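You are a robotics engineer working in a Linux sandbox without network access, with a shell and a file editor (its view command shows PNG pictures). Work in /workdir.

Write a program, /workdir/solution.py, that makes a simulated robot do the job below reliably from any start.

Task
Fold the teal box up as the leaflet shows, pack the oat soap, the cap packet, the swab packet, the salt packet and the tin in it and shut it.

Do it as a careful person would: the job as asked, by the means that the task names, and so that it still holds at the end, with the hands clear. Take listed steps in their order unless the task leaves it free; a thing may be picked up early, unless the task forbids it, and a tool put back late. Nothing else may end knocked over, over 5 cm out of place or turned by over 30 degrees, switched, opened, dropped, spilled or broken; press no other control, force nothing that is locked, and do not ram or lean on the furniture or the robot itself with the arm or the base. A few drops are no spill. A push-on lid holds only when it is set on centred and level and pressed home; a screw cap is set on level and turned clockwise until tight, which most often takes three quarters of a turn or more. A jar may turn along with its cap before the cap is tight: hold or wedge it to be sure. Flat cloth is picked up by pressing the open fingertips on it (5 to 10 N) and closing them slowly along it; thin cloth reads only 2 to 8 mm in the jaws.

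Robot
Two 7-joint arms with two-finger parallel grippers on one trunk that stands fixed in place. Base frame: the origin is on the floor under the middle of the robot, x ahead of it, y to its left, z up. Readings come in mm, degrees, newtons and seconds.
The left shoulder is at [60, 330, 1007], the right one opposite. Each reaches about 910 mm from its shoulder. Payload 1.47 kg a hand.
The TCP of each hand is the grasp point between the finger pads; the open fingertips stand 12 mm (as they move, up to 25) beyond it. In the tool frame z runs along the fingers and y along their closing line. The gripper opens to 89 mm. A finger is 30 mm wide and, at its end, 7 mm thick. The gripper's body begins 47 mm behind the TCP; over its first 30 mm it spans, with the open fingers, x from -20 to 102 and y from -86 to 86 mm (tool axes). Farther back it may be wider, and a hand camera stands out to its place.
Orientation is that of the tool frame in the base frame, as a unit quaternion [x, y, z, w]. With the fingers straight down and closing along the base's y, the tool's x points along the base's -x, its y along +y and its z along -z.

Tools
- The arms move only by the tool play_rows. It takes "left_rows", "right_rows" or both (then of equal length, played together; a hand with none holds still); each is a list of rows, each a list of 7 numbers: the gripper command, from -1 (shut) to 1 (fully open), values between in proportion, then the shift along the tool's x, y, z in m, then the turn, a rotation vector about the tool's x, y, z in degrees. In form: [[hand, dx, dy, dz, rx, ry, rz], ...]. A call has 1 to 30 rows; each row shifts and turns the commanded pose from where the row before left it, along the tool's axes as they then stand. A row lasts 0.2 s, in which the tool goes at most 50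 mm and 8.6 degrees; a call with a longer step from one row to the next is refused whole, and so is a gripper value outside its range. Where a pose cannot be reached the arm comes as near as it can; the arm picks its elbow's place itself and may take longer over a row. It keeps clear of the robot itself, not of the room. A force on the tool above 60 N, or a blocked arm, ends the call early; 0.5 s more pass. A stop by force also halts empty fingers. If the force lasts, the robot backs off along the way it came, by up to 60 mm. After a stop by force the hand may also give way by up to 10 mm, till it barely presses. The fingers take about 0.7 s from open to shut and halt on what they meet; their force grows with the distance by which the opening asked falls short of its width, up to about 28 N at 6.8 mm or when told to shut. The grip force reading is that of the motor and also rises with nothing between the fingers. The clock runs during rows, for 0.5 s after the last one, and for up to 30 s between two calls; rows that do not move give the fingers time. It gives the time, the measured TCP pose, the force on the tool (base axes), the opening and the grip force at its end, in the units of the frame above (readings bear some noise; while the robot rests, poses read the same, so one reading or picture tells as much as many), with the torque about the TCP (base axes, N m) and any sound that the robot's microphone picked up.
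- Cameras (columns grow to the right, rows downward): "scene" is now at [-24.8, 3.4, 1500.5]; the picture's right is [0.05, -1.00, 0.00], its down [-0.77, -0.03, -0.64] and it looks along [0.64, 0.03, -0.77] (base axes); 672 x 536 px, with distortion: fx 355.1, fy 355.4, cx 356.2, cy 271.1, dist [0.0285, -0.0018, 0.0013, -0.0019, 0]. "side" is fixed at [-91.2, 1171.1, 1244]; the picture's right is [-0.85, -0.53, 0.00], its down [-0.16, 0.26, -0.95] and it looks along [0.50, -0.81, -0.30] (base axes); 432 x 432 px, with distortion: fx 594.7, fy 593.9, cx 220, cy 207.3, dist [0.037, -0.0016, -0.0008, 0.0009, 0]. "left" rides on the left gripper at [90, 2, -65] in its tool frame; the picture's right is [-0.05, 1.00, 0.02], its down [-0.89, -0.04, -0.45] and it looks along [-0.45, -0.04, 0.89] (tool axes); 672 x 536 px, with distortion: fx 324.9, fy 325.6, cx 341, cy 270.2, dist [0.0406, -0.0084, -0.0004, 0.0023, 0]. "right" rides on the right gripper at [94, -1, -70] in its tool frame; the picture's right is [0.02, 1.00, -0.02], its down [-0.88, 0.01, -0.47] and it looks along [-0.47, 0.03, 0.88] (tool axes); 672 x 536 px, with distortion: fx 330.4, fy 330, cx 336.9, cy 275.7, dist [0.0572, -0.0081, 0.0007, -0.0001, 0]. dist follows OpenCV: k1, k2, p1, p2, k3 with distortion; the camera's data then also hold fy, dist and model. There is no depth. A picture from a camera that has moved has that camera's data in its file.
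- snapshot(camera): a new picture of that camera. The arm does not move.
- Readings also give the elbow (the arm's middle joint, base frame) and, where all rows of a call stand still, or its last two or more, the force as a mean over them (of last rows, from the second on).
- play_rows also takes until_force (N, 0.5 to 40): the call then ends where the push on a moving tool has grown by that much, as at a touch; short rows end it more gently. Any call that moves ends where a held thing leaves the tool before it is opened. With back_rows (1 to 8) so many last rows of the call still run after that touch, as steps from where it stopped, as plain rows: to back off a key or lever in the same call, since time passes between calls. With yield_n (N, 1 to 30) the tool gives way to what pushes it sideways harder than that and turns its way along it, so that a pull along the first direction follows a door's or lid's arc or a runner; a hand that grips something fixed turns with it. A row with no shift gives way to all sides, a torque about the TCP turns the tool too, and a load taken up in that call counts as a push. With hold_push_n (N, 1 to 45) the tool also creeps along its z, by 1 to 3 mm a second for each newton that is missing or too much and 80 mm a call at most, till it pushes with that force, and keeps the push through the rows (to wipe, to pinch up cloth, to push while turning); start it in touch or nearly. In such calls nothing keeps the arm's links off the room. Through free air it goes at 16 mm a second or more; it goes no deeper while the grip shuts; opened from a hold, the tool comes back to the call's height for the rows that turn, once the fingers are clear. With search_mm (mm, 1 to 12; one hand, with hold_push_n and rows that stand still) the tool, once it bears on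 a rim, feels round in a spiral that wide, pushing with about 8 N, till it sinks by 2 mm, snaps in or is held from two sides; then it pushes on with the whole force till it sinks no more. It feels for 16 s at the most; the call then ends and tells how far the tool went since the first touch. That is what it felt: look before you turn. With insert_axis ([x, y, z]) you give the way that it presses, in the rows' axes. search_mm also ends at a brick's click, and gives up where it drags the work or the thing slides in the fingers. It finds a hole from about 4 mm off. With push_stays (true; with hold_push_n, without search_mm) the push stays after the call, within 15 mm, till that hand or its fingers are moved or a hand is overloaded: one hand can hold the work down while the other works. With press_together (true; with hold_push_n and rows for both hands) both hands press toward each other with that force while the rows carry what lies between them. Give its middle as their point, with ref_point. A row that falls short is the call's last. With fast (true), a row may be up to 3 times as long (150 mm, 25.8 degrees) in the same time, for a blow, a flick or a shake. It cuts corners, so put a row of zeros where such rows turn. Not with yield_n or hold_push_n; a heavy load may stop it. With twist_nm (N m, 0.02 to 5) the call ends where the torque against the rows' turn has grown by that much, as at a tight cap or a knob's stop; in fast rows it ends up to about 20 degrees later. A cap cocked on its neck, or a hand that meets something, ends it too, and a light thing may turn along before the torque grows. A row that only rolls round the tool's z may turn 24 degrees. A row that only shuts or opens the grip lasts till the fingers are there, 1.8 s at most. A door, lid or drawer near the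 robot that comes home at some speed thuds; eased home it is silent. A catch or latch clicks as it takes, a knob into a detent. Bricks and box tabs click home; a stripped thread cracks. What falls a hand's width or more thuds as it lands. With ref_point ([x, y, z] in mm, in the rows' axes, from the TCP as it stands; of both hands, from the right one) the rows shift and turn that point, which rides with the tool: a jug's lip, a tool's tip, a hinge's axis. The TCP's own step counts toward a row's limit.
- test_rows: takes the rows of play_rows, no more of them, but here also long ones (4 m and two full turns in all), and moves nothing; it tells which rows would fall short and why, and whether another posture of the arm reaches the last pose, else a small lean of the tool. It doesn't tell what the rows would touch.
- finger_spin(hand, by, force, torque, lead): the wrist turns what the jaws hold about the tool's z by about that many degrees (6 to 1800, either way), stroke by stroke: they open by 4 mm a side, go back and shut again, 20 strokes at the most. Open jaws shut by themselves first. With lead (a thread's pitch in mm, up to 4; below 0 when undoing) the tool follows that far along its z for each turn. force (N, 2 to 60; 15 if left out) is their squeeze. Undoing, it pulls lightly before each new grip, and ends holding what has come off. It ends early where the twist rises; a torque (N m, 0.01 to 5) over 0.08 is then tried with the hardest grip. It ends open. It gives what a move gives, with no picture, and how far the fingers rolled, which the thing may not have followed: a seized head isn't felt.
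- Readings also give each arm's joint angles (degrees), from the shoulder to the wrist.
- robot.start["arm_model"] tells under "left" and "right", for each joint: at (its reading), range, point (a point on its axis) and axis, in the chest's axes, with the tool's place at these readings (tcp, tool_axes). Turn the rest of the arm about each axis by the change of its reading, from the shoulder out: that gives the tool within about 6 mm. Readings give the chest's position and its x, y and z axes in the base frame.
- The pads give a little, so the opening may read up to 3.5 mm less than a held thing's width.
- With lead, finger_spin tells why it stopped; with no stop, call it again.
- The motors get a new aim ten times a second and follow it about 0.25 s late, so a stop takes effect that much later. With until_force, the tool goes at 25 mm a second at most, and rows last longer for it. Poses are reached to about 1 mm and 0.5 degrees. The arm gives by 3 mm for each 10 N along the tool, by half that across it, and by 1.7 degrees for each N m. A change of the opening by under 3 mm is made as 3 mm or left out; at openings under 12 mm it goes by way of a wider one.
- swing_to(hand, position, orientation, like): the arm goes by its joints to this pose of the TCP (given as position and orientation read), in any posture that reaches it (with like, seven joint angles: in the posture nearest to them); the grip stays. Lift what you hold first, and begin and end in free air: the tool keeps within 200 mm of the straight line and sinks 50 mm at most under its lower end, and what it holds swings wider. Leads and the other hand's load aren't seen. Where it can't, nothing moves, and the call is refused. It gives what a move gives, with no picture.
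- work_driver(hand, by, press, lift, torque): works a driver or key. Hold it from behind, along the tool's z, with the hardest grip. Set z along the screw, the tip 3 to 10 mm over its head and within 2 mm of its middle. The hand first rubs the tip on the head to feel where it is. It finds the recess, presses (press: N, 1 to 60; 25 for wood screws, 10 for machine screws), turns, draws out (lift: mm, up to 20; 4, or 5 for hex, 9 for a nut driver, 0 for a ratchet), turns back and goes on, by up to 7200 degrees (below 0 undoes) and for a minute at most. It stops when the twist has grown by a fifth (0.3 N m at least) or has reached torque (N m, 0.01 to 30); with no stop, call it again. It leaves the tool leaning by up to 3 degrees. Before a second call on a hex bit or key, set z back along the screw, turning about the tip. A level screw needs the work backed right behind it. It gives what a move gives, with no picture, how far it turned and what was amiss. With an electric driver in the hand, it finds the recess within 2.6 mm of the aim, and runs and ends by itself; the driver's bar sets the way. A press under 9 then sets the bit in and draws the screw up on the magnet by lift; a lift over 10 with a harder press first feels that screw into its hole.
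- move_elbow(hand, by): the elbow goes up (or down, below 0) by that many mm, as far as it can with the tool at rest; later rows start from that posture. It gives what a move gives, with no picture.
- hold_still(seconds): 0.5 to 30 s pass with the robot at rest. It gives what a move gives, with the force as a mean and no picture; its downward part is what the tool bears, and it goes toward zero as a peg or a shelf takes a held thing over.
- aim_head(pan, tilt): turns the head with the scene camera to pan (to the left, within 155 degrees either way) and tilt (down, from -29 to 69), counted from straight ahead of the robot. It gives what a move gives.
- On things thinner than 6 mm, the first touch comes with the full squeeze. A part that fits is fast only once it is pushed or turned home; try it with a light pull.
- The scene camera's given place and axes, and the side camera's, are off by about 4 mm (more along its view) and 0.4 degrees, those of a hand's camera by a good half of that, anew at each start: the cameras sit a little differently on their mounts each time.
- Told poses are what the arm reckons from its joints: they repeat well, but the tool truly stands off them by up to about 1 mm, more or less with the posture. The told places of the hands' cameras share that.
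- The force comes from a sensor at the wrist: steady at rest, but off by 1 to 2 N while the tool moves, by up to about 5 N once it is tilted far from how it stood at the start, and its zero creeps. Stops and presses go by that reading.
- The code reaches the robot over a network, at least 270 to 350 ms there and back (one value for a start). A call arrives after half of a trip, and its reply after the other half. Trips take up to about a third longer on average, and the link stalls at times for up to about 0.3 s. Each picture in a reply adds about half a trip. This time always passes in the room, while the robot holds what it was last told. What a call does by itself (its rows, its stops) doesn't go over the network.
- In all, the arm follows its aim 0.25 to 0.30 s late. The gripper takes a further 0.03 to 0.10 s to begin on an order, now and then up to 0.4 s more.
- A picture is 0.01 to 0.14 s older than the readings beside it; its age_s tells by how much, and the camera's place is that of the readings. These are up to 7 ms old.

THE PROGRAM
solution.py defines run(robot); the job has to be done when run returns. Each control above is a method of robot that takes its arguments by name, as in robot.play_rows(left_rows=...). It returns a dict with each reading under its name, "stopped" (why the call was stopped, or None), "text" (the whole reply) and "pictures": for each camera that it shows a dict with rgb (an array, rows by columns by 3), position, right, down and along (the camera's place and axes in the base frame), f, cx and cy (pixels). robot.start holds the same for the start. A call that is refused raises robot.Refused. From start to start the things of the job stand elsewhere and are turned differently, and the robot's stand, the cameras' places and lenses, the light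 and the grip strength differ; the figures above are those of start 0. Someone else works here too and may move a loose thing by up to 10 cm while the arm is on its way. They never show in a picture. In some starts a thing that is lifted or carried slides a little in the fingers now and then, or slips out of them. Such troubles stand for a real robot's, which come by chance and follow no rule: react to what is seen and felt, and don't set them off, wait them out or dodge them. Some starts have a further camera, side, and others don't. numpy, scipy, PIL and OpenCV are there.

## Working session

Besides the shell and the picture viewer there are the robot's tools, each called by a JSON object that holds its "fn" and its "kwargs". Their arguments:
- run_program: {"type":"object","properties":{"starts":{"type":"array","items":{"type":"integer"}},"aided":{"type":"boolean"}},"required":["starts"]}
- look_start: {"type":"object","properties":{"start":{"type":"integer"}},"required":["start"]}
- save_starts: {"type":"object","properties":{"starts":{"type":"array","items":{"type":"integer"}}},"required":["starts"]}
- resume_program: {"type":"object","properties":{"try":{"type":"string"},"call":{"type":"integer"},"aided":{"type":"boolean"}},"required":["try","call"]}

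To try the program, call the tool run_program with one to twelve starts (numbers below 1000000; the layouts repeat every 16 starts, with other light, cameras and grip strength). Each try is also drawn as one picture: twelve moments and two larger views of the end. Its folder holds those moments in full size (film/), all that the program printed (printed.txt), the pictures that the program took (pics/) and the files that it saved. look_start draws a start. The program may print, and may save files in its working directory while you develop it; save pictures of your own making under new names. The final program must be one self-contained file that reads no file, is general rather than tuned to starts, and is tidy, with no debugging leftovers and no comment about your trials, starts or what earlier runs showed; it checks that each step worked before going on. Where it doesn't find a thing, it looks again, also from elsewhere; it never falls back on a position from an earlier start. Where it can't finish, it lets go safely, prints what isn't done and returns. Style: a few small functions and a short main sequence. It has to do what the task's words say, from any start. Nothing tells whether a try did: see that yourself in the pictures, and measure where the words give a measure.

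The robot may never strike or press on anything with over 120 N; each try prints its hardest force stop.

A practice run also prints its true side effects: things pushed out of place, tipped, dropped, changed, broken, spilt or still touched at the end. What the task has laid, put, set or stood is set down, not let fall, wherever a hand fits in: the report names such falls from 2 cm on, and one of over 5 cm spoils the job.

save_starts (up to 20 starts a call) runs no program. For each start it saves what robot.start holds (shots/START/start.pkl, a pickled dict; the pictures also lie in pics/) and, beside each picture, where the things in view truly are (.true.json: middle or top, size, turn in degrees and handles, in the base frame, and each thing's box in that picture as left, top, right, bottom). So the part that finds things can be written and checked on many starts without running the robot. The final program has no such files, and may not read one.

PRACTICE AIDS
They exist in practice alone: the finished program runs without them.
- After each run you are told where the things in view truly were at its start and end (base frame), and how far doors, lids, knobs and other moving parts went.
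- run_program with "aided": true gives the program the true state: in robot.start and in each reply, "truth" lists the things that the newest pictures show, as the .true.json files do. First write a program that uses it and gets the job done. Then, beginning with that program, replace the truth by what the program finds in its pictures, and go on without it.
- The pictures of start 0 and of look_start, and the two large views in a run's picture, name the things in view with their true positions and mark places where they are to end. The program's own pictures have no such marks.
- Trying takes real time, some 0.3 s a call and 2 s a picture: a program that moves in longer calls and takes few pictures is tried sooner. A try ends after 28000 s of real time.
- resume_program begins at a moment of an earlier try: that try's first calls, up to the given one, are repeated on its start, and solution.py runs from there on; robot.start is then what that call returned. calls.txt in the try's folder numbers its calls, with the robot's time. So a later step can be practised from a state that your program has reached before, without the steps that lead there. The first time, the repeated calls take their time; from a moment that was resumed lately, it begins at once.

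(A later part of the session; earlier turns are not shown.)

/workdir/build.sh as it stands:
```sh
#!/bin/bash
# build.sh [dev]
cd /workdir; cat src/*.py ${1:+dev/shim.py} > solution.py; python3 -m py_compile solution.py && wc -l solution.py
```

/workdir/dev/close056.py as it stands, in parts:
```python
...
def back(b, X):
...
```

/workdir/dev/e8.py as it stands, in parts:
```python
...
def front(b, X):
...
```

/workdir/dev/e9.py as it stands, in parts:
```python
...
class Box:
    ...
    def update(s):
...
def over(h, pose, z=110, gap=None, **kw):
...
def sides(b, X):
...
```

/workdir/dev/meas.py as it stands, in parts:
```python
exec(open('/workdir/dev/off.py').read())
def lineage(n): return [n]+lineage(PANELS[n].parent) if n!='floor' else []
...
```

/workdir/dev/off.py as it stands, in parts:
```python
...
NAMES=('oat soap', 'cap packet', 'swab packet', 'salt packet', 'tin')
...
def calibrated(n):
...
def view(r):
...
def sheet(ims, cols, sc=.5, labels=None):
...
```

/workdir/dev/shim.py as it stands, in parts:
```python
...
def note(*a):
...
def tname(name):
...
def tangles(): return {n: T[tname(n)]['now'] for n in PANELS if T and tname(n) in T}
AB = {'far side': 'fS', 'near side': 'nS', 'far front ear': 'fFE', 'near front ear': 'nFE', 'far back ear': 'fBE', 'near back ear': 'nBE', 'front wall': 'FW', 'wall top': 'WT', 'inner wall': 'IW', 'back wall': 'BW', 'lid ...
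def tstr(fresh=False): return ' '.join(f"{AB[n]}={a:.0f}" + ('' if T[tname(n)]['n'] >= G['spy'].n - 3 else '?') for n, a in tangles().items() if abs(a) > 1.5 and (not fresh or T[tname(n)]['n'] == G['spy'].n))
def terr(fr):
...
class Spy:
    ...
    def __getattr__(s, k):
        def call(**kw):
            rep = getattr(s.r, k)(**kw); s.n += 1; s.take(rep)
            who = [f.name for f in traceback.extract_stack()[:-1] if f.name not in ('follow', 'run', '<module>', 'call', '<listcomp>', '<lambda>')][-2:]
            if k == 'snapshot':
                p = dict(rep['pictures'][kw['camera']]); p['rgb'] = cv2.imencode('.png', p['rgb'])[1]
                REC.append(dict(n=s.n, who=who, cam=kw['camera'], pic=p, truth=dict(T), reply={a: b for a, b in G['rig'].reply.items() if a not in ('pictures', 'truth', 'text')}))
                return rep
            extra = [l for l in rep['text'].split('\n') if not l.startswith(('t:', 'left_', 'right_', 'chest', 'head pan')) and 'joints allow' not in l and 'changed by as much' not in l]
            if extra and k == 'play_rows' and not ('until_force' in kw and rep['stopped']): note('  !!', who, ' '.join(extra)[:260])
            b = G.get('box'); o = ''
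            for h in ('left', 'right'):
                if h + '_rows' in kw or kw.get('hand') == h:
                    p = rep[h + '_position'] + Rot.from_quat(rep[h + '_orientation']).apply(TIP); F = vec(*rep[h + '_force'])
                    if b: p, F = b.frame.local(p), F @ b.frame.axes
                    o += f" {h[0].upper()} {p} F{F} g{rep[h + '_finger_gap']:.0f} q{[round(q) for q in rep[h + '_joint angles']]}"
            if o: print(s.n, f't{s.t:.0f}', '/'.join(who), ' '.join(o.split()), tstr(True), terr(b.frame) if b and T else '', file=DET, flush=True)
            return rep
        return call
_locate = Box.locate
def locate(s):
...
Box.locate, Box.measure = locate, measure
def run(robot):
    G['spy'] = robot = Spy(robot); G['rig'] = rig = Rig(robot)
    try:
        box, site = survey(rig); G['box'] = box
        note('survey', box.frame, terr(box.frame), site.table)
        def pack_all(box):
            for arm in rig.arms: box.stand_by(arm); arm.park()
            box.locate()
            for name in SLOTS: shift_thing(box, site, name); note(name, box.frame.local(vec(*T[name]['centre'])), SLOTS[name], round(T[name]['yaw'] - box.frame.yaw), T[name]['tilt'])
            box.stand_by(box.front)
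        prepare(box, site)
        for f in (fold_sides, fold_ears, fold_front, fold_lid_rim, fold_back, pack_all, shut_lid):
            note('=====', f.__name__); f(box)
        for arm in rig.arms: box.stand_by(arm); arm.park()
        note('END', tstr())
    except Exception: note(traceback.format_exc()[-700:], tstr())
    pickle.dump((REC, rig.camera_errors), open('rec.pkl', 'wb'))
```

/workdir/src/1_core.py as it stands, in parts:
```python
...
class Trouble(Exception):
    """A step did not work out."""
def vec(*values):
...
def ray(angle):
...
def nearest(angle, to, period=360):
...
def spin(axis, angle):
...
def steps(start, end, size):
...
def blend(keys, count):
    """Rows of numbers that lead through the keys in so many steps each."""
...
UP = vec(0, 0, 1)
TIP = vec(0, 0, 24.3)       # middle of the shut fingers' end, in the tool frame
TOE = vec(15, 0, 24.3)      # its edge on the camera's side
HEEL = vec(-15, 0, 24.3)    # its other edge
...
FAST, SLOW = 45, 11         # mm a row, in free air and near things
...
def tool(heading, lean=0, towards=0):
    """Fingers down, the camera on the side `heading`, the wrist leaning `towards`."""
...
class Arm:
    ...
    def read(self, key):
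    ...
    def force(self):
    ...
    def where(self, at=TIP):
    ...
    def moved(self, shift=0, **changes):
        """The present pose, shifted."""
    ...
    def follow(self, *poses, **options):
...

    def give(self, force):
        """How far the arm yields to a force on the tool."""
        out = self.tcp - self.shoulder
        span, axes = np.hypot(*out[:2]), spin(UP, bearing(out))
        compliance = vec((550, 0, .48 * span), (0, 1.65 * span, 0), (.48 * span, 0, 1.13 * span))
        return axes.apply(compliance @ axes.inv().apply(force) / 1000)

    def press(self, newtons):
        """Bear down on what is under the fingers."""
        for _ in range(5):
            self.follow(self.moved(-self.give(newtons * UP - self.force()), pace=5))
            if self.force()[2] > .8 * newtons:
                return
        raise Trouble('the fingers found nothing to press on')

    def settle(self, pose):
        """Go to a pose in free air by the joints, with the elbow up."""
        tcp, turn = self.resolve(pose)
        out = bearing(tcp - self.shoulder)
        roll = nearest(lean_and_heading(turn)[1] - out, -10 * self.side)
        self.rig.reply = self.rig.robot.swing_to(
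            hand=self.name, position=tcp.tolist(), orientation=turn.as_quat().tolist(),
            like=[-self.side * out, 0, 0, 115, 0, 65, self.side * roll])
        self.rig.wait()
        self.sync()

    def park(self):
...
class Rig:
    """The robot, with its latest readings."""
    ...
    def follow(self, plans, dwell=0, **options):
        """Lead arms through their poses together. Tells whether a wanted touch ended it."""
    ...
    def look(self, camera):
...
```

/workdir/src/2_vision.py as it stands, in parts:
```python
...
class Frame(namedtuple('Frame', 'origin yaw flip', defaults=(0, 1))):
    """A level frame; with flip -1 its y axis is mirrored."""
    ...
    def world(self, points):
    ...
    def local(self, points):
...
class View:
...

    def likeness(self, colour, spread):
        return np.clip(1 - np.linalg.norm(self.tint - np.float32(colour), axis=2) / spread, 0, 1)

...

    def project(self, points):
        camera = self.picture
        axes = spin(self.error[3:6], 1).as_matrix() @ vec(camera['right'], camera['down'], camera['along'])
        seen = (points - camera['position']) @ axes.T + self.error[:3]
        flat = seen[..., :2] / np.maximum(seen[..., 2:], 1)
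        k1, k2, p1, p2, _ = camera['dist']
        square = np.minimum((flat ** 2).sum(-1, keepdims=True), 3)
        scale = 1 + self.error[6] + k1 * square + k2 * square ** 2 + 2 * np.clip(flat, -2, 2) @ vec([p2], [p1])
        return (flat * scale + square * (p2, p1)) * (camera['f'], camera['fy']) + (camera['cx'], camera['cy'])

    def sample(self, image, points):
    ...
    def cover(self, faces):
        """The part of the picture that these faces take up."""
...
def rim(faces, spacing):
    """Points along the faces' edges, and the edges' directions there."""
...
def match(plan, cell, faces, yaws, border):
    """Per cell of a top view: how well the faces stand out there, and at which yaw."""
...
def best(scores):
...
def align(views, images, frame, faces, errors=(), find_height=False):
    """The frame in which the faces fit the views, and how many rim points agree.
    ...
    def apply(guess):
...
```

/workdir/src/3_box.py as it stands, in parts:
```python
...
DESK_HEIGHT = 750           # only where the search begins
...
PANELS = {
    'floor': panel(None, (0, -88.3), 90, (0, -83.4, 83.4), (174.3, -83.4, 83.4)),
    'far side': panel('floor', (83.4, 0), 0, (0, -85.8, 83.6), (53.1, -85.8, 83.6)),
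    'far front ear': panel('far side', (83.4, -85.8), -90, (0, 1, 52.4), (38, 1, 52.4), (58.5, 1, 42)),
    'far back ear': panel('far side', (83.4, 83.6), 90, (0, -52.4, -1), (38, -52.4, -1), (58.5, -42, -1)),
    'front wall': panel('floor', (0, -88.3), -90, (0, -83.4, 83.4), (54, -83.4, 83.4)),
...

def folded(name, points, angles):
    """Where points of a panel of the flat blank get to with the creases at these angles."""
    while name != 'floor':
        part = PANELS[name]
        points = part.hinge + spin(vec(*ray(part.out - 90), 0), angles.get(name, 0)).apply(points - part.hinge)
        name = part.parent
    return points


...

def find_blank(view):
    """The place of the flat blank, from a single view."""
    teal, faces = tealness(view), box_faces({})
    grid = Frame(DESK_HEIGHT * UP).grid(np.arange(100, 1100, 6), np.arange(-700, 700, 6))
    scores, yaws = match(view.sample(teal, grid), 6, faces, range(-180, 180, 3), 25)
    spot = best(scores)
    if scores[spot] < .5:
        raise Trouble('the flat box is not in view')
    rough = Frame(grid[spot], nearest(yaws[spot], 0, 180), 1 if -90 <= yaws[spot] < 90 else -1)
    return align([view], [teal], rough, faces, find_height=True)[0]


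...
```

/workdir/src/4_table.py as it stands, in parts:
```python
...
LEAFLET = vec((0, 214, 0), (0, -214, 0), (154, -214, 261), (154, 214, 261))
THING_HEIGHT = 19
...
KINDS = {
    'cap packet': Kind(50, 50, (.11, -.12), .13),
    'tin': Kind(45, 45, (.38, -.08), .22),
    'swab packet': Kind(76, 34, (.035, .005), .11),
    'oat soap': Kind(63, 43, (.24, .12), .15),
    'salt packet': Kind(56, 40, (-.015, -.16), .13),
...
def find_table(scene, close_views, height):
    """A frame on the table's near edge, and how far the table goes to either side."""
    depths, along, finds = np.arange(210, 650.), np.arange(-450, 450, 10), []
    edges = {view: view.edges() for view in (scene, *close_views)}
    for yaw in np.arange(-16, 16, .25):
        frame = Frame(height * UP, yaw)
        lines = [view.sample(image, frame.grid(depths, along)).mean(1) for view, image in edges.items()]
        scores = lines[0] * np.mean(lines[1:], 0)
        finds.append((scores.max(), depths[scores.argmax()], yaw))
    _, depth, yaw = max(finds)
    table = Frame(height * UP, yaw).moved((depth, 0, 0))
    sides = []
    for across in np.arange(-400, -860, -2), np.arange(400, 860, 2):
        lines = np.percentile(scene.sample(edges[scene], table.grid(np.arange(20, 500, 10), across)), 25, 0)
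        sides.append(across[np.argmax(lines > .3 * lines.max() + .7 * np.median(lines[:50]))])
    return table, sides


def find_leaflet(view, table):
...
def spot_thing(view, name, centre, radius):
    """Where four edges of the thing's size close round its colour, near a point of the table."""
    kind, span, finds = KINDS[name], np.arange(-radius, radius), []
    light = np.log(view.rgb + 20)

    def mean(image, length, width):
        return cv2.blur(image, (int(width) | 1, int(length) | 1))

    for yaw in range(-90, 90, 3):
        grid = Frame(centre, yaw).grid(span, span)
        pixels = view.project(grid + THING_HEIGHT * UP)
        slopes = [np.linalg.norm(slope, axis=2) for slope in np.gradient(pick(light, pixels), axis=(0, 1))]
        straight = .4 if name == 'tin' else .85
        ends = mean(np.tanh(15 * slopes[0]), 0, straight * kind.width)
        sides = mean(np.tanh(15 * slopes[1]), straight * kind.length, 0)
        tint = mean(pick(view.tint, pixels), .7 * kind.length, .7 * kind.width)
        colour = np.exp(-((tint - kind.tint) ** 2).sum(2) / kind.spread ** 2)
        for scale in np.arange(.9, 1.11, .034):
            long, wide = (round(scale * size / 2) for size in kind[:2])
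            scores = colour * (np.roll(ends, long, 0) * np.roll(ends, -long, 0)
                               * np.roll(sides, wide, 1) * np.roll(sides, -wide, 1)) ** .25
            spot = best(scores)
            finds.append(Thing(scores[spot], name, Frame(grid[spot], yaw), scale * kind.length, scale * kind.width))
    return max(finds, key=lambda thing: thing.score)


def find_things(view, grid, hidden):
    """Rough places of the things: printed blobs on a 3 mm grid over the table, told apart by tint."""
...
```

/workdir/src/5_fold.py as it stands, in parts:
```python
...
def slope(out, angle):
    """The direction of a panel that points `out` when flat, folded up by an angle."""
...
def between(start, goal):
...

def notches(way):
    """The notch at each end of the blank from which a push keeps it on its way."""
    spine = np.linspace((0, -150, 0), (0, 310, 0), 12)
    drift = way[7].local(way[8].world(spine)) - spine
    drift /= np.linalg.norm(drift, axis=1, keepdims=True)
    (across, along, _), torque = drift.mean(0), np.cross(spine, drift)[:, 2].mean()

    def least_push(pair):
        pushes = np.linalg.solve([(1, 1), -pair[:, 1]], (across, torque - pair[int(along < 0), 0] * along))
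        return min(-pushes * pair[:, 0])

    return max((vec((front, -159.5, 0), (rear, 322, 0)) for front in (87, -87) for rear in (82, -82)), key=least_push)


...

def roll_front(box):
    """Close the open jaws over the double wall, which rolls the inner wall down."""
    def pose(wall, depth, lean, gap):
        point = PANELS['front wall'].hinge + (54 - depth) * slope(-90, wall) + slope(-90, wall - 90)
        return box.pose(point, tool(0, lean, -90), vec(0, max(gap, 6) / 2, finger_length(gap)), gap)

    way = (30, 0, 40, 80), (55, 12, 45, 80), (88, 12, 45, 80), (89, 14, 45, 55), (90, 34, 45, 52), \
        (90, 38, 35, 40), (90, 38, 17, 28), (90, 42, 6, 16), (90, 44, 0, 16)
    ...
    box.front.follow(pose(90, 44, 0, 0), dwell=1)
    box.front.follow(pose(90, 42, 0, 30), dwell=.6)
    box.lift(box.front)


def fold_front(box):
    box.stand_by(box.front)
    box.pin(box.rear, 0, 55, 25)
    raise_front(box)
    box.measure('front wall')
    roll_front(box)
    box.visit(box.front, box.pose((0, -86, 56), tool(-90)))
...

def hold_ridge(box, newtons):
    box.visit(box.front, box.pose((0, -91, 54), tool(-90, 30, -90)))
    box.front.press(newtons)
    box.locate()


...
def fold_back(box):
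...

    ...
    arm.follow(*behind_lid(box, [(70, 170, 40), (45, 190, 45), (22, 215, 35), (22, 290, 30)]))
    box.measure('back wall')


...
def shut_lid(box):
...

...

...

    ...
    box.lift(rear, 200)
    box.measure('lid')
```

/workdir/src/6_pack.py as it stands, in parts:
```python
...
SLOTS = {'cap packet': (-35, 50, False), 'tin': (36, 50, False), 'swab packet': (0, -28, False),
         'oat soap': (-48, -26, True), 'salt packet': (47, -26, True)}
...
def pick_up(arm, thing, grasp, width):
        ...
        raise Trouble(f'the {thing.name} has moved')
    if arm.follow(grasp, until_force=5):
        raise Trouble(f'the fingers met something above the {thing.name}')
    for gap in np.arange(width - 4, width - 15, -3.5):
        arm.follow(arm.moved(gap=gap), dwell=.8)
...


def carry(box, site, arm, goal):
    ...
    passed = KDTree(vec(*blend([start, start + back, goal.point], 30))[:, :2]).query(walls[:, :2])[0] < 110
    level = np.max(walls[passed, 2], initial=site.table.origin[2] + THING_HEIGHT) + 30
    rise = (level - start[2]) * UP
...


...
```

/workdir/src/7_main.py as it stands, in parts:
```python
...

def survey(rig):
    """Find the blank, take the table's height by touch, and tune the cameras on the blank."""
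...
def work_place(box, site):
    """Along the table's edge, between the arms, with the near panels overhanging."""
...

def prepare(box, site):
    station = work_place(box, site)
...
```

```bash
cd /workdir && python3 - <<'EOF'
p='src/1_core.py'; s=open(p).read()
a=s.index("    def press("); b=s.index("    def settle(")
s=s[:a]+'''    def bear(self, force, dwell=0):
        """Shift the aim by as much as brings the force on the tool to this one."""
        self.follow(self.moved(-self.give(force - self.force()), pace=3.5), dwell=dwell)

    def press(self, newtons):
        """Bear down on what is under the fingers."""
        for _ in range(4):
            self.bear(newtons * UP)
            if self.force()[2] > .8 * newtons:
                return
        raise Trouble('the fingers found nothing to press on')

'''+s[b:]
s=s.replace('''    def give(self''','''    def feel_to(self, pose):
        """Go to a pose gently; nothing ought to be in the way."""
        if self.follow(pose, until_force=5):
            raise Trouble('the fingers met something on their way')

    def give(self''')
open(p,'w').write(s)

p='src/2_vision.py'; s=open(p).read()
a=s.index("    def likeness("); b=s.index("    def project(")
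s=s[:a]+'''    def lines(self):
        """The edges in the picture, as complex numbers: their strength and twice their direction."""
        light = np.log(self.rgb + 20)
        runs = cv2.Sobel(light, -1, 0, 1) - 1j * cv2.Sobel(light, -1, 1, 0)
        strength = np.linalg.norm(runs, axis=2) + 1e-6
        return (runs ** 2).sum(2) * np.tanh(2 * strength) / strength ** 2

    def edges(self):
        return abs(self.lines())

'''+s[b:]
open(p,'w').write(s)

p='src/3_box.py'; s=open(p).read()
a=s.index("def folded(")
s=s[:a]+'''def creases(name):
    """The panels whose creases lie between a panel and the floor."""
    return [] if name == 'floor' else [name, *creases(PANELS[name].parent)]


def box_faces(angles, names=PANELS):
    """The corners of the panels, with the creases at these angles."""
    faces = []
    for name in names:
        face = PANELS[name].corners
        for crease in creases(name):
            part = PANELS[crease]
            face = part.hinge + spin(vec(*ray(part.out - 90), 0), angles.get(crease, 0)).apply(face - part.hinge)
        faces.append(face)
    return faces


def tealness(view):
    teal = view.rgb @ np.float32((-1, .6, .4))
    return np.clip(teal + 15, 0, None) / (np.percentile(teal, 99) + 16)


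def find_box(view, frame, angles):
    """The rough place of the box, anywhere on the table, from a single view."""
    lens = view.picture['position'] - frame.origin
    faces = [frame.world(face) - frame.origin for face in box_faces(angles)]
    shadows = [lens + (face - lens) * lens[2] / (lens[2] - face[:, 2:]) for face in faces]
    grid = Frame(frame.origin * UP).grid(np.arange(100, 1100, 6), np.arange(-700, 700, 6))
    scores, turns = match(view.sample(tealness(view), grid), 6, shadows, range(-180, 180, 3), 25)
    spot = best(scores)
    if scores[spot] < .35:
        raise Trouble('the box is not in view')
    return Frame(grid[spot], frame.yaw + turns[spot], frame.flip)


def likeness(view, shapes):
    """For each list of faces: how well the view shows their edges, with teal inside."""
    lines = view.lines()
    lines, scores = cv2.GaussianBlur(np.dstack([lines.real, lines.imag]), (0, 0), 1.2), []
    for faces in shapes:
        points, runs = rim(faces, 3)[:, None]
        run = np.exp(2j * np.angle((view.project(points + runs) - view.project(points)) @ (1, 1j)))
        inside = view.sample(view.rgb, rim([.85 * face + .15 * face.mean(0) for face in faces], 5)[:1])
        scores.append(np.mean((view.sample(lines, points) @ (1, 1j) / run).real) - np.mean(inside @ (1, -.7, 0) > 15))
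    return vec(*scores)


class Box:
    """The box on the table: its frame, the angles of its creases and the hands' roles."""

    def __init__(self, rig, frame):
        self.rig, self.frame, self.angles = rig, frame, {}
        self.rear, self.front = rig.arms[::frame.flip]
        self.overfold = dict.fromkeys(PANELS, 0)

    def pose(self, *details, **more):
        return self.frame.pose(*details, **more)

    def locate(self, leeway=np.inf):
        """Fit the frame to what the cameras show now."""
        views = [self.rig.look(camera) for camera in ('scene', 'left', 'right')]
        frame, agreeing = align(views, [*map(tealness, views)], self.frame, box_faces(self.angles))
        note('locate', agreeing, 'moved', self.frame.local(frame.origin)[:2], round(frame.yaw - self.frame.yaw, 1), 'err', *terr(frame))
        if agreeing < 200 or np.linalg.norm(frame.origin - self.frame.origin) > leeway:
            raise Trouble('the box has moved')
        self.frame = frame
        return views

    def overlook(self):
        """Locate the box with both hands looking in from above its ends."""
        for arm, end in (self.front, -1), (self.rear, 1):
            self.stand_by(arm, 0, 215)
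        return self.locate()

    def search(self):
        for arm in self.rig.arms:
            self.lift(arm, 230)
            arm.park()
        self.frame = find_box(self.rig.look('scene'), self.frame, self.angles)
        self.overlook()

    def measure(self, name, views):
        """The angle of a panel's crease that fits the views best."""
        moving, angles = [other for other in PANELS if name in creases(other)], np.arange(-30, 130, 1.5)
        shapes = [[*map(self.frame.world, box_faces({**self.angles, name: angle}, moving))] for angle in angles]
        self.angles[name] = angles[np.argmax(sum(likeness(view, shapes) for view in views))]
        note('measure', name, self.angles[name], '|', tstr(), 'err', *terr(self.frame))
        return self.angles[name]

    def check(self, arm, name, wanted, slack=10):
        """Look at a fold from two heights; if it is short, the next try folds it further."""
        views = []
        for height in 110, 170:
            self.lift(arm, height)
            views.append(self.rig.look(arm.name))
        lack = wanted - self.measure(name, views)
        if lack > slack:
            self.overfold[name] += 6 * (lack < 30)
            raise Trouble(f'the {name} sprang back too far')

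    def lift(self, arm, height=110):
        rise = height - self.frame.local(arm.tcp + arm.turn.apply(TIP))[2]
        if rise > 20:
            eased = arm.give(1.2 * arm.force()) * (np.linalg.norm(arm.force()) > 5)
            arm.follow(arm.moved(eased, pace=6), arm.moved(eased + 10 * UP), arm.moved(eased + rise * UP, pace=FAST))

    def stand_by(self, arm, heading=None, distance=330):
        """Take a hand back to its own end of the box."""
        end = 1 if arm is self.rear else -1
        rest = self.pose((0, 75 + distance * end, 240), tool(90 * end if heading is None else heading))
        if self.frame.local(arm.where())[2] < 200:
            self.lift(arm, 130)
            arm.follow(arm.moved(rest.point - arm.where(), pace=FAST))
        arm.settle(rest)

    def visit(self, arm, pose, height=110):
        """Come down to a pose from above."""
        self.lift(arm, height)
        arm.follow(*[pose._replace(point=vec(*pose.point[:2], self.frame.origin[2] + level), pace=FAST)
                     for level in (height, height - 30)])
        arm.feel_to(pose)

    def pin(self, arm, x, y, lean=28):
        """Hold the card down with shut fingers, leaning away from the other hand."""
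        away = 90 if arm is self.rear else -90
        self.visit(arm, self.pose((x, y, 4), tool(away, lean, away), TOE))
        arm.press(32)
        self.locate(10)
'''
open(p,'w').write(s)

p='src/5_fold.py'; s=open(p).read()
a=s.index("def notches("); b=s.index("def roll_front(")
s=s[:a]+'''def draw_near(box, station):
    """Drag the box to the station by its near side."""
    def grip(frame, gap=0):
        return frame.pose((-84.5, 30, 30), tool(90), gap=gap)

    arm, ends = box.front, vec((0, -150, 0), (0, 310, 0))
    box.overlook()
    for _ in range(4):
        if np.all(abs(station.local(box.frame.world(ends)) - ends) < (7, 20, 9)):
            return
        box.stand_by(box.rear)
        box.visit(arm, grip(box.frame, 36))
        arm.follow(grip(box.frame), dwell=1)
        arm.follow(*map(grip, between(box.frame, station)))
        arm.follow(grip(station, 36), dwell=.6)
        box.frame = station
        box.overlook()
    raise Trouble('the box does not follow the hand')


def side_on(out, corner):
    """The turn that offers a panel the narrow side of the fingers above this corner."""
    return tool(out if corner is HEEL else out + 180, 3, out + 180)


def prise(box, arm, hinge, out, length, corner, angle=70):
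    """Press the fingers' narrow side against a flat panel's edge and rub it up."""
    outward, turn = box.frame.axes @ slope(out, 0), side_on(out, corner)
    box.visit(arm, box.pose(hinge + (length + 6) * slope(out, 0) + 3 * UP, turn, corner))
    arm.follow(arm.moved(-5 * UP, pace=3))
    for _ in range(2):
        if arm.force()[2] < 2.5:
            arm.follow(arm.moved(-arm.give(4 * UP) - .5 * UP, pace=3))
    down = 5 if arm.force()[2] >= 2.5 else 0    # no table lies under an overhanging edge
    for _ in range(6):
        arm.bear(11 * outward + down * UP)
        if arm.force() @ outward - arm.force()[2] > 8.5 - down:
            break
    else:
        raise Trouble('the fingers did not catch the edge of the card')
    start = arm.tcp + arm.give(arm.force()) - length * outward

    def rub(a):
        push = box.frame.axes @ (np.interp(a, (20, 70), (12, 7)) * slope(out, a) - slope(out, a + 90))
        return arm.moved(start + box.frame.axes @ slope(out, a) * length - arm.give(push) - arm.tcp)

    arm.follow(*map(rub, (0, 3, *steps(7, angle, 7))), dwell=.6)
    arm.follow(*[box.pose(hinge + (length + 14) * slope(out, a), turn, corner) for a in steps(angle, 8, 25)])


def push_over(box, arm, hinge, out, length, corner, angle, dwell):
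    """Fold a half raised panel on from outside, far enough to make up for its springing back."""
    def pose(a, clear=0):
        reach = length * slope(out, a) - 14 * UP if a <= 90 else (length - 14) * slope(out, a) + 1.5 * UP
        return box.pose(hinge + reach + clear * slope(out, 0), side_on(out, corner), corner)

    arm.follow(pose(22, 16), *map(pose, steps(22, angle, 8)), dwell=dwell)
    arm.follow(*map(pose, steps(angle, .43 * angle, 12)))


# Where the card is pinned, where along the crease it is prised and pushed, how far, and where it is to rest.
FOLDS = {
    'near side': ((45, 55), 22, -20, 158, 90),
    'far side': ((-55, 55), 22, -20, 158, 90),
    'far wing': ((-55, 236), 268, 279, 166, 97),
    'near wing': ((55, 236), 268, 279, 166, 97),
    'flap': ((0, 228), 0, 0, 94, 50),
}


def fold_up(box, name):
    part, (pinned, prised, pushed, angle, rest) = PANELS[name], FOLDS[name]
    worker, helper, end = (box.front, box.rear, -1) if 'side' in name else (box.rear, box.front, 1)
    corner, dwell = (HEEL, 1) if name == 'flap' else (TOE, 4.5)
    box.stand_by(worker, {0: -125 * end, 90: 90, 180: 0}[part.out])
    box.pin(helper, *pinned)
    prise(box, worker, part.hinge + (0, prised, 0), part.out, part.length, corner)
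    box.angles[name] = 33
    box.locate(15)
    push_over(box, worker, part.hinge + (0, pushed, 0), part.out, part.length, corner, angle + box.overfold[name], dwell)
    box.angles.update({ear: -20 for ear in PANELS if PANELS[ear].parent == name})    # the floor bends them back
    box.check(worker, name, rest)


def fold_ear(box, name):
    """Sweep an ear inward, low and near its tip so that its side wall stays up."""
    def pose(a, clear=0):
        along, inward = ray(a)
        reach = (side * (.6 - 43 * inward + 8 * np.clip(4 * along, -1, 1) + clear), end * (43 * along + 15), 9)
        return box.pose(part.hinge + reach, tool(part.out))

    part = PANELS[name]
    side, end = np.sign(part.hinge[:2])
    worker, helper = (box.rear, box.front)[::int(end)]
    if helper.force()[2] < 15:
        box.stand_by(worker)
        box.pin(helper, 0, -45 * end, 22)
    angle = 155 + 3 * end + box.overfold[name]
    box.visit(worker, pose(0, 52))
    worker.follow(*map(pose, steps(0, angle, 12)), dwell=2.4)
    worker.follow(*map(pose, steps(angle, 55, 15)), box.pose((45 * side, 145 * end, 60), tool(part.out), pace=25))
    box.check(worker, name, 87)


def square_side(box, name):
    """Stand a side upright again after its ears have pulled it outward."""
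    away, upright = (box.pose((x * np.sign(PANELS[name].hinge[0]), 40, 30), tool(90, 15, 90)) for x in (135, 92))
    if box.front.force()[2] < 15:
        box.pin(box.front, 0, -45, 22)
    box.visit(box.rear, away)
    box.rear.follow(upright, dwell=.4)
    box.rear.follow(away)
    box.check(box.rear, name, 90, 7)


def raise_front(box):
    """Wedge the front panels up, then hold them with the inner wall level under the fingers' end."""
    arm = box.front
    prise(box, arm, vec(0, -146, 0), -90, 51.5, HEEL, 66)
    wedge = (-210, 13, 24), (-172, 13, 24), (-161, 34, 28), (-138, 60, 28), (-108, 73, 28), (-81, 74, 25), (-66, 71, 15)
    arm.follow(*[box.pose((0, y, z), tool(-90, lean, -90), HEEL) for y, z, lean in [wedge[0], *blend(wedge, 5)]], dwell=1)
    hold = (-90, 85, 20), (-150, 75, 20), (-145, 56, 20), (-128, 57, 20), (-103, 67, 20), (-80, 67, 15), (-76, 60.5, 2)
    for y, z, lean in hold:
        arm.follow(box.pose((0, y, z), tool(-90, lean, -90), HEEL, pace=7))


def crease_wall_top(box):
    """Press on the ridge and towards the ears until the narrow top of the double wall snaps over."""
    arm = box.front
    box.stand_by(arm)
    box.pin(box.rear, 0, 55, 25)
    raise_front(box)
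    slant = box.frame.axes @ (0, -.42, 1)
    arm.bear(9 * slant)
    arm.bear(12 * slant)
    ridge = arm.where()[2]
    for newtons in 24, 30, 32, 36, 40, 44:
        arm.bear(newtons * slant, dwell=.6)
        if arm.where()[2] < ridge - 3:
            break
    arm.bear(30 * slant, dwell=1.6)
    box.angles.update({'wall top': 52, 'inner wall': 45})
    box.check(arm, 'front wall', 48, 15)


'''+s[b:]
a=s.index("    box.front.follow(pose(90, 42, 0, 30)"); b=s.index("def hold_ridge(")
s=s[:a]+'''    box.front.follow(pose(90, 42, 0, 30), dwell=.6)
    clicks = box.rig.clicks
    box.visit(box.front, box.pose((0, -86, 60), tool(-90)))
    box.front.press(25)
    note('clicks', box.rig.clicks - clicks)
    box.angles.update({'wall top': 90, 'inner wall': 90})
    box.check(box.front, 'front wall', 90)


'''+s[b:]
s=s.replace("box.pose((0, -91, 54), tool(-90, 30, -90))","box.pose((0, -91, 59), tool(-90, 30, -90))").replace("""    box.front.press(newtons)
    box.locate()""","""    box.front.press(newtons)
    box.locate(8)""")
s=s.replace("    box.measure('back wall')\n","    box.angles['back wall'] = 32\n    box.measure('back wall', box.overlook())\n")
s=s.replace("    box.measure('lid')\n","    box.angles.update(dict.fromkeys(PANELS, 90))\n    box.measure('lid', box.overlook())\n")
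open(p,'w').write(s)

p='src/6_pack.py'; s=open(p).read()
s=s.replace("""    if arm.follow(grasp, until_force=5):
        raise Trouble(f'the fingers met something above the {thing.name}')
""","    arm.feel_to(grasp)\n")
s=s.replace("initial=site.table.origin[2] + THING_HEIGHT) + 30","initial=site.table.origin[2] + THING_HEIGHT) + 35")
open(p,'w').write(s)

p='src/4_table.py'; s=open(p).read()
s=s.replace("""        colour = np.exp(-((tint - kind.tint) ** 2).sum(2) / kind.spread ** 2)""","""        fullness = np.clip(tint @ kind.tint / np.dot(kind.tint, kind.tint), .6, 1.1)    # bright light pales it
        colour = np.exp(-((tint - fullness[..., None] * kind.tint) ** 2).sum(2) / kind.spread ** 2)""")
open(p,'w').write(s)

p='src/7_main.py'; s=open(p).read()
s=s.replace('''def survey(rig):''','''def find_blank(view):
    origin, yaw, _ = find_box(view, Frame(DESK_HEIGHT * UP), {})
    rough = Frame(origin, nearest(yaw, 0, 180), 1 if -90 <= yaw < 90 else -1)
    return align([view], [tealness(view)], rough, box_faces({}), find_height=True)[0]


def survey(rig):''')
s=s[:s.index("def prepare(")]+'''def plan(box, site):
    """The steps of the job, in the leaflet's order."""
    station = work_place(box, site)
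    return [*[(shift_thing, site, name, station) for name in KINDS],
            (Box.overlook,), (fold_up, 'near side'), (draw_near, station), (fold_up, 'far side'),
            *[(fold_ear, f'{side} {end} ear') for end in ('front', 'back') for side in ('near', 'far')],
            (square_side, 'far side'), (square_side, 'near side'), (crease_wall_top,), (roll_front,),
            (fold_up, 'far wing'), (fold_up, 'near wing'), (fold_up, 'flap'), (fold_back,),
            *[(shift_thing, site, name) for name in SLOTS], (Box.overlook,), (shut_lid,)]
'''
open(p,'w').write(s)

p='dev/shim.py'; s=open(p).read()
s=s[:s.index("_locate = Box.locate")]+'''def run(robot):
    G['spy'] = robot = Spy(robot); G['rig'] = rig = Rig(robot)
    try:
        box, site = survey(rig); G['box'] = box
        note('survey', box.frame, terr(box.frame), site.table)
        for f, *a in plan(box, site):
            note('=====', f.__name__, *[x for x in a if isinstance(x, str)]); f(box, *a)
        for arm in rig.arms: arm.park()
        note('END', tstr())
    except Exception: note(traceback.format_exc()[-700:], tstr())
    pickle.dump((REC, rig.camera_errors), open('rec.pkl', 'wb'))
'''
s=s.replace("pic=p, truth=dict(T),","pic=p, truth=dict(T), box=G.get('box') and (tuple(G['box'].frame), dict(G['box'].angles)),")
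s=s.replace("for n, a in tangles().items() if abs(a) > 1.5 and (not fresh or T[tname(n)]['n'] == G['spy'].n))","for n, a in tangles().items() if abs(a) > 1.5 and T[tname(n)]['n'] >= G['spy'].n - 3 * (not fresh))")
open(p,'w').write(s)
EOF
./build.sh dev; cat > tmp/t.py <<'EOF'
exec(open('/workdir/dev/off.py').read())
Tb=pickle.load(open('/workdir/data/tab.pkl','rb'))
for n in range(16):
    D,T,fr=calibrated(n); sc=[d['view'] for d in D if d['cam']=='scene'][0]; hv=[d['view'] for d in D if d['cam']!='scene'][:4]
    b=find_blank(sc); tb,sides=find_table(sc,hv,fr.origin[2]-.8); lf=find_leaflet(sc,tb)
    hidden = sc.cover([lf.world(LEAFLET), lf.world(LEAFLET * (1.25, 1, 0))])
    P=find_things(sc,tb.grid(np.arange(6, 600, 3), np.arange(sides[0] + 20, sides[1] - 20, 3)),hidden)
    print(n,b.origin-fr.origin,round(b.yaw-fr.yaw,1), (tb.origin-Tb[n][0][0])[:2], np.subtract(sides,Tb[n][1]), (lf.origin-Tb[n][2][0])[:2], tb.local(lf.origin)[:2], [round(np.linalg.norm((P[k]-T[k]['centre'])[:2])) for k in NAMES])
EOF
python3 tmp/t.py
```

```text
1173 solution.py
0 [ 0.3  0.1 -0.4] -0.0 [-1.  -1.5] [2 4] [-0.8 -3.5] [470.  75.] [12, 15, 6, 8, 3]
1 [-0.1  0.1  0.2] 0.0 [ 0.8 -1.9] [2 4] [0.8 1. ] [475. -65.] [23, 5, 5, 13, 4]
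2 [ 0.2  0.1 -0.5] -0.0 [ 1.1 -1.6] [0 4] [1.2 1.7] [395.  70.] [16, 9, 14, 5, 4]
3 [ 0.4 -0.  -0.5] 0.1 [0. 0.] [-2  2] [0. 0.] [490. -10.] [6, 18, 6, 11, 4]
4 [-0.3  0.1  0.3] -0.1 [0. 0.] [0 2] [0. 0.] [405.  85.] [14, 6, 6, 9, 6]
5 [-0.  -0.1 -0. ] -0.0 [0. 0.] [-2  2] [0. 0.] [445. 135.] [7, 7, 4, 10, 4]
6 [ 0.3 -0.1 -0.3] -0.1 [ 2. -0.] [0 2] [-3.   0.1] [380. 130.] [9, 18, 4, 9, 3]
7 [ 1.8  0.1 -1.7] 0.4 [0. 0.] [0 2] [0. 0.] [420. 120.] [11, 22, 17, 11, 5]
8 [-0.2 -0.   0.3] -0.0 [0. 0.] [-2  4] [0. 0.] [ 435. -100.] [15, 8, 2, 8, 5]
9 [-0.1  0.   0.4] 0.1 [-0.  -1.4] [0 4] [ 0.1 -3.2] [415.  25.] [15, 5, 12, 8, 4]
10 [-0.1  0.4  0.5] 0.3 [-1.7  2.2] [-6 -2] [ 3.2 -1.4] [460. -80.] [11, 10, 15, 12, 1]
11 [ 0.4 -0.1 -0.2] 0.0 [ 0.8 -2. ] [0 4] [ 0.3 -3.7] [410. -85.] [4, 14, 17, 11, 7]
12 [ 0.1 -0.1  0.2] 0.1 [-27.2 -26.6] [  40 -378] [-2.2 -3.1] [450. 280.] [9, 813, 7, 13, 9]
13 [-0.2 -0.2  0.5] 0.0 [ 1.  -1.3] [2 4] [0.9 2. ] [400. -25.] [4, 12, 4, 11, 4]
14 [ 0.2 -0.1 -0.3] -0.1 [ 1.  -0.1] [0 0] [1.5 4.9] [465. -25.] [13, 6, 13, 7, 8]
15 [-0.3  0.1  0.4] -0.0 [0. 0.] [0 2] [0. 0.] [390. 145.] [14, 15, 12, 16, 3]
```

```bash
cd /workdir && cat > tmp/t.py <<'EOF'
exec(open('/workdir/dev/off.py').read())
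Tb=pickle.load(open('/workdir/data/tab.pkl','rb'))
ims=[]
for n in (12,6,10,7):
    D,T,fr=calibrated(n); print([(d['cam']) for d in D]); tb=Frame(*Tb[n][0])
    sc=[d['view'] for d in D if d['cam']=='scene'][0]; hv=[d['view'] for d in D if d['cam']!='scene'][:4]
    g=tb.grid(np.arange(100,-100,-2),np.arange(860,-860,-2))
    ims.append(np.uint8(sc.sample(sc.rgb,g)))
    g=tb.grid(np.arange(100,-100,-2),np.arange(430,-430,-2))
    ims.append(np.hstack([np.uint8(v.sample(v.rgb,g)) for v in hv[:2]]))
sheet(ims,1,1)
EOF
python3 tmp/t.py
```

```text
['scene', 'left', 'left', 'left', 'left', 'right', 'right', 'right', 'right', 'right']
['scene', 'left', 'left', 'left', 'left', 'right', 'right', 'right', 'right', 'right']
['scene', 'left', 'left', 'left', 'left', 'right', 'right', 'right', 'right', 'right']
['scene', 'left', 'left', 'left', 'left', 'right', 'right', 'right', 'right', 'right']
```

View /workdir/tmp/a.png

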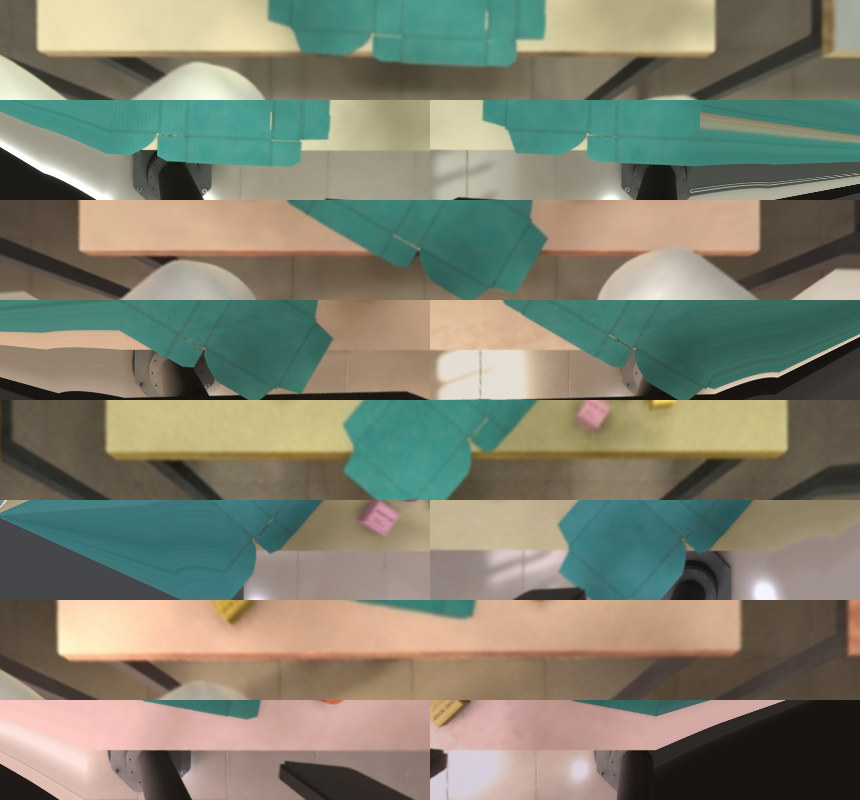

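```bash
cd /workdir && python3 - <<'EOF'
p='src/2_vision.py'; s=open(p).read()
s=s.replace("return (runs ** 2).sum(2) * np.tanh(2 * strength) / strength ** 2","return np.pad(((runs ** 2).sum(2) * np.tanh(2 * strength) / strength ** 2)[4:-4, 4:-4], 4)")
open(p,'w').write(s)
p='src/4_table.py'; s=open(p).read()
s=s.replace("edges = {view: view.edges() for view in (scene, *close_views)}","edges = {view: view.edges() * (cv2.dilate(tealness(view), np.ones((7, 7))) < .5) for view in (scene, *close_views)}").replace("np.arange(-450, 450, 10), []","np.arange(-560, 560, 10), []")
open(p,'w').write(s)
EOF
./build.sh dev; cat > tmp/t.py <<'EOF'
exec(open('/workdir/dev/off.py').read())
Tb=pickle.load(open('/workdir/data/tab.pkl','rb'))
for n in range(16):
    D,T,fr=calibrated(n); sc=D[0]['view']
    print(n, end=' ')
    for hv in ([d['view'] for d in D[1:5]], [D[i]['view'] for i in (1,2,5,6)]):
        tb,sides=find_table(sc,hv,fr.origin[2]-.8); print(round(Frame(*Tb[n][0]).local(tb.origin)[0]), tb.yaw-Tb[n][0][1], np.subtract(sides,Tb[n][1]), end=' | ')
    print()
EOF
python3 tmp/t.py | paste - -
```

```text
1173 solution.py
0 0 0.0 [0 0] | 0 0.0 [0 0] | 	1 1 -0.25 [2 4] | 0 0.0 [0 2] | 
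2 1 -0.25 [0 4] | 0 0.0 [-2  2] | 	3 0 0.0 [-2  2] | 0 0.0 [-2  2] | 
4 0 0.0 [0 2] | 0 0.0 [0 2] | 	5 0 0.0 [-2  2] | 0 0.0 [-2  2] | 
6 2 0.0 [0 2] | 307 -14.75 [ 164 -246] | 	7 0 0.0 [0 2] | 0 0.0 [0 2] | 
8 0 0.0 [-2  4] | 0 0.0 [-2  4] | 	9 0 -0.25 [0 4] | 0 0.0 [-2  2] | 
10 -2 0.25 [-6 -2] | 0 0.0 [-4  2] | 	11 1 -0.25 [0 4] | 0 -0.25 [0 4] | 
12 1 -0.25 [0 4] | 0 -0.25 [0 4] | 	13 1 -0.25 [2 4] | 0 0.0 [0 2] | 
14 1 0.0 [0 0] | 0 0.0 [0 2] | 	15 0 0.0 [0 2] | 0 0.0 [0 2] | 
```

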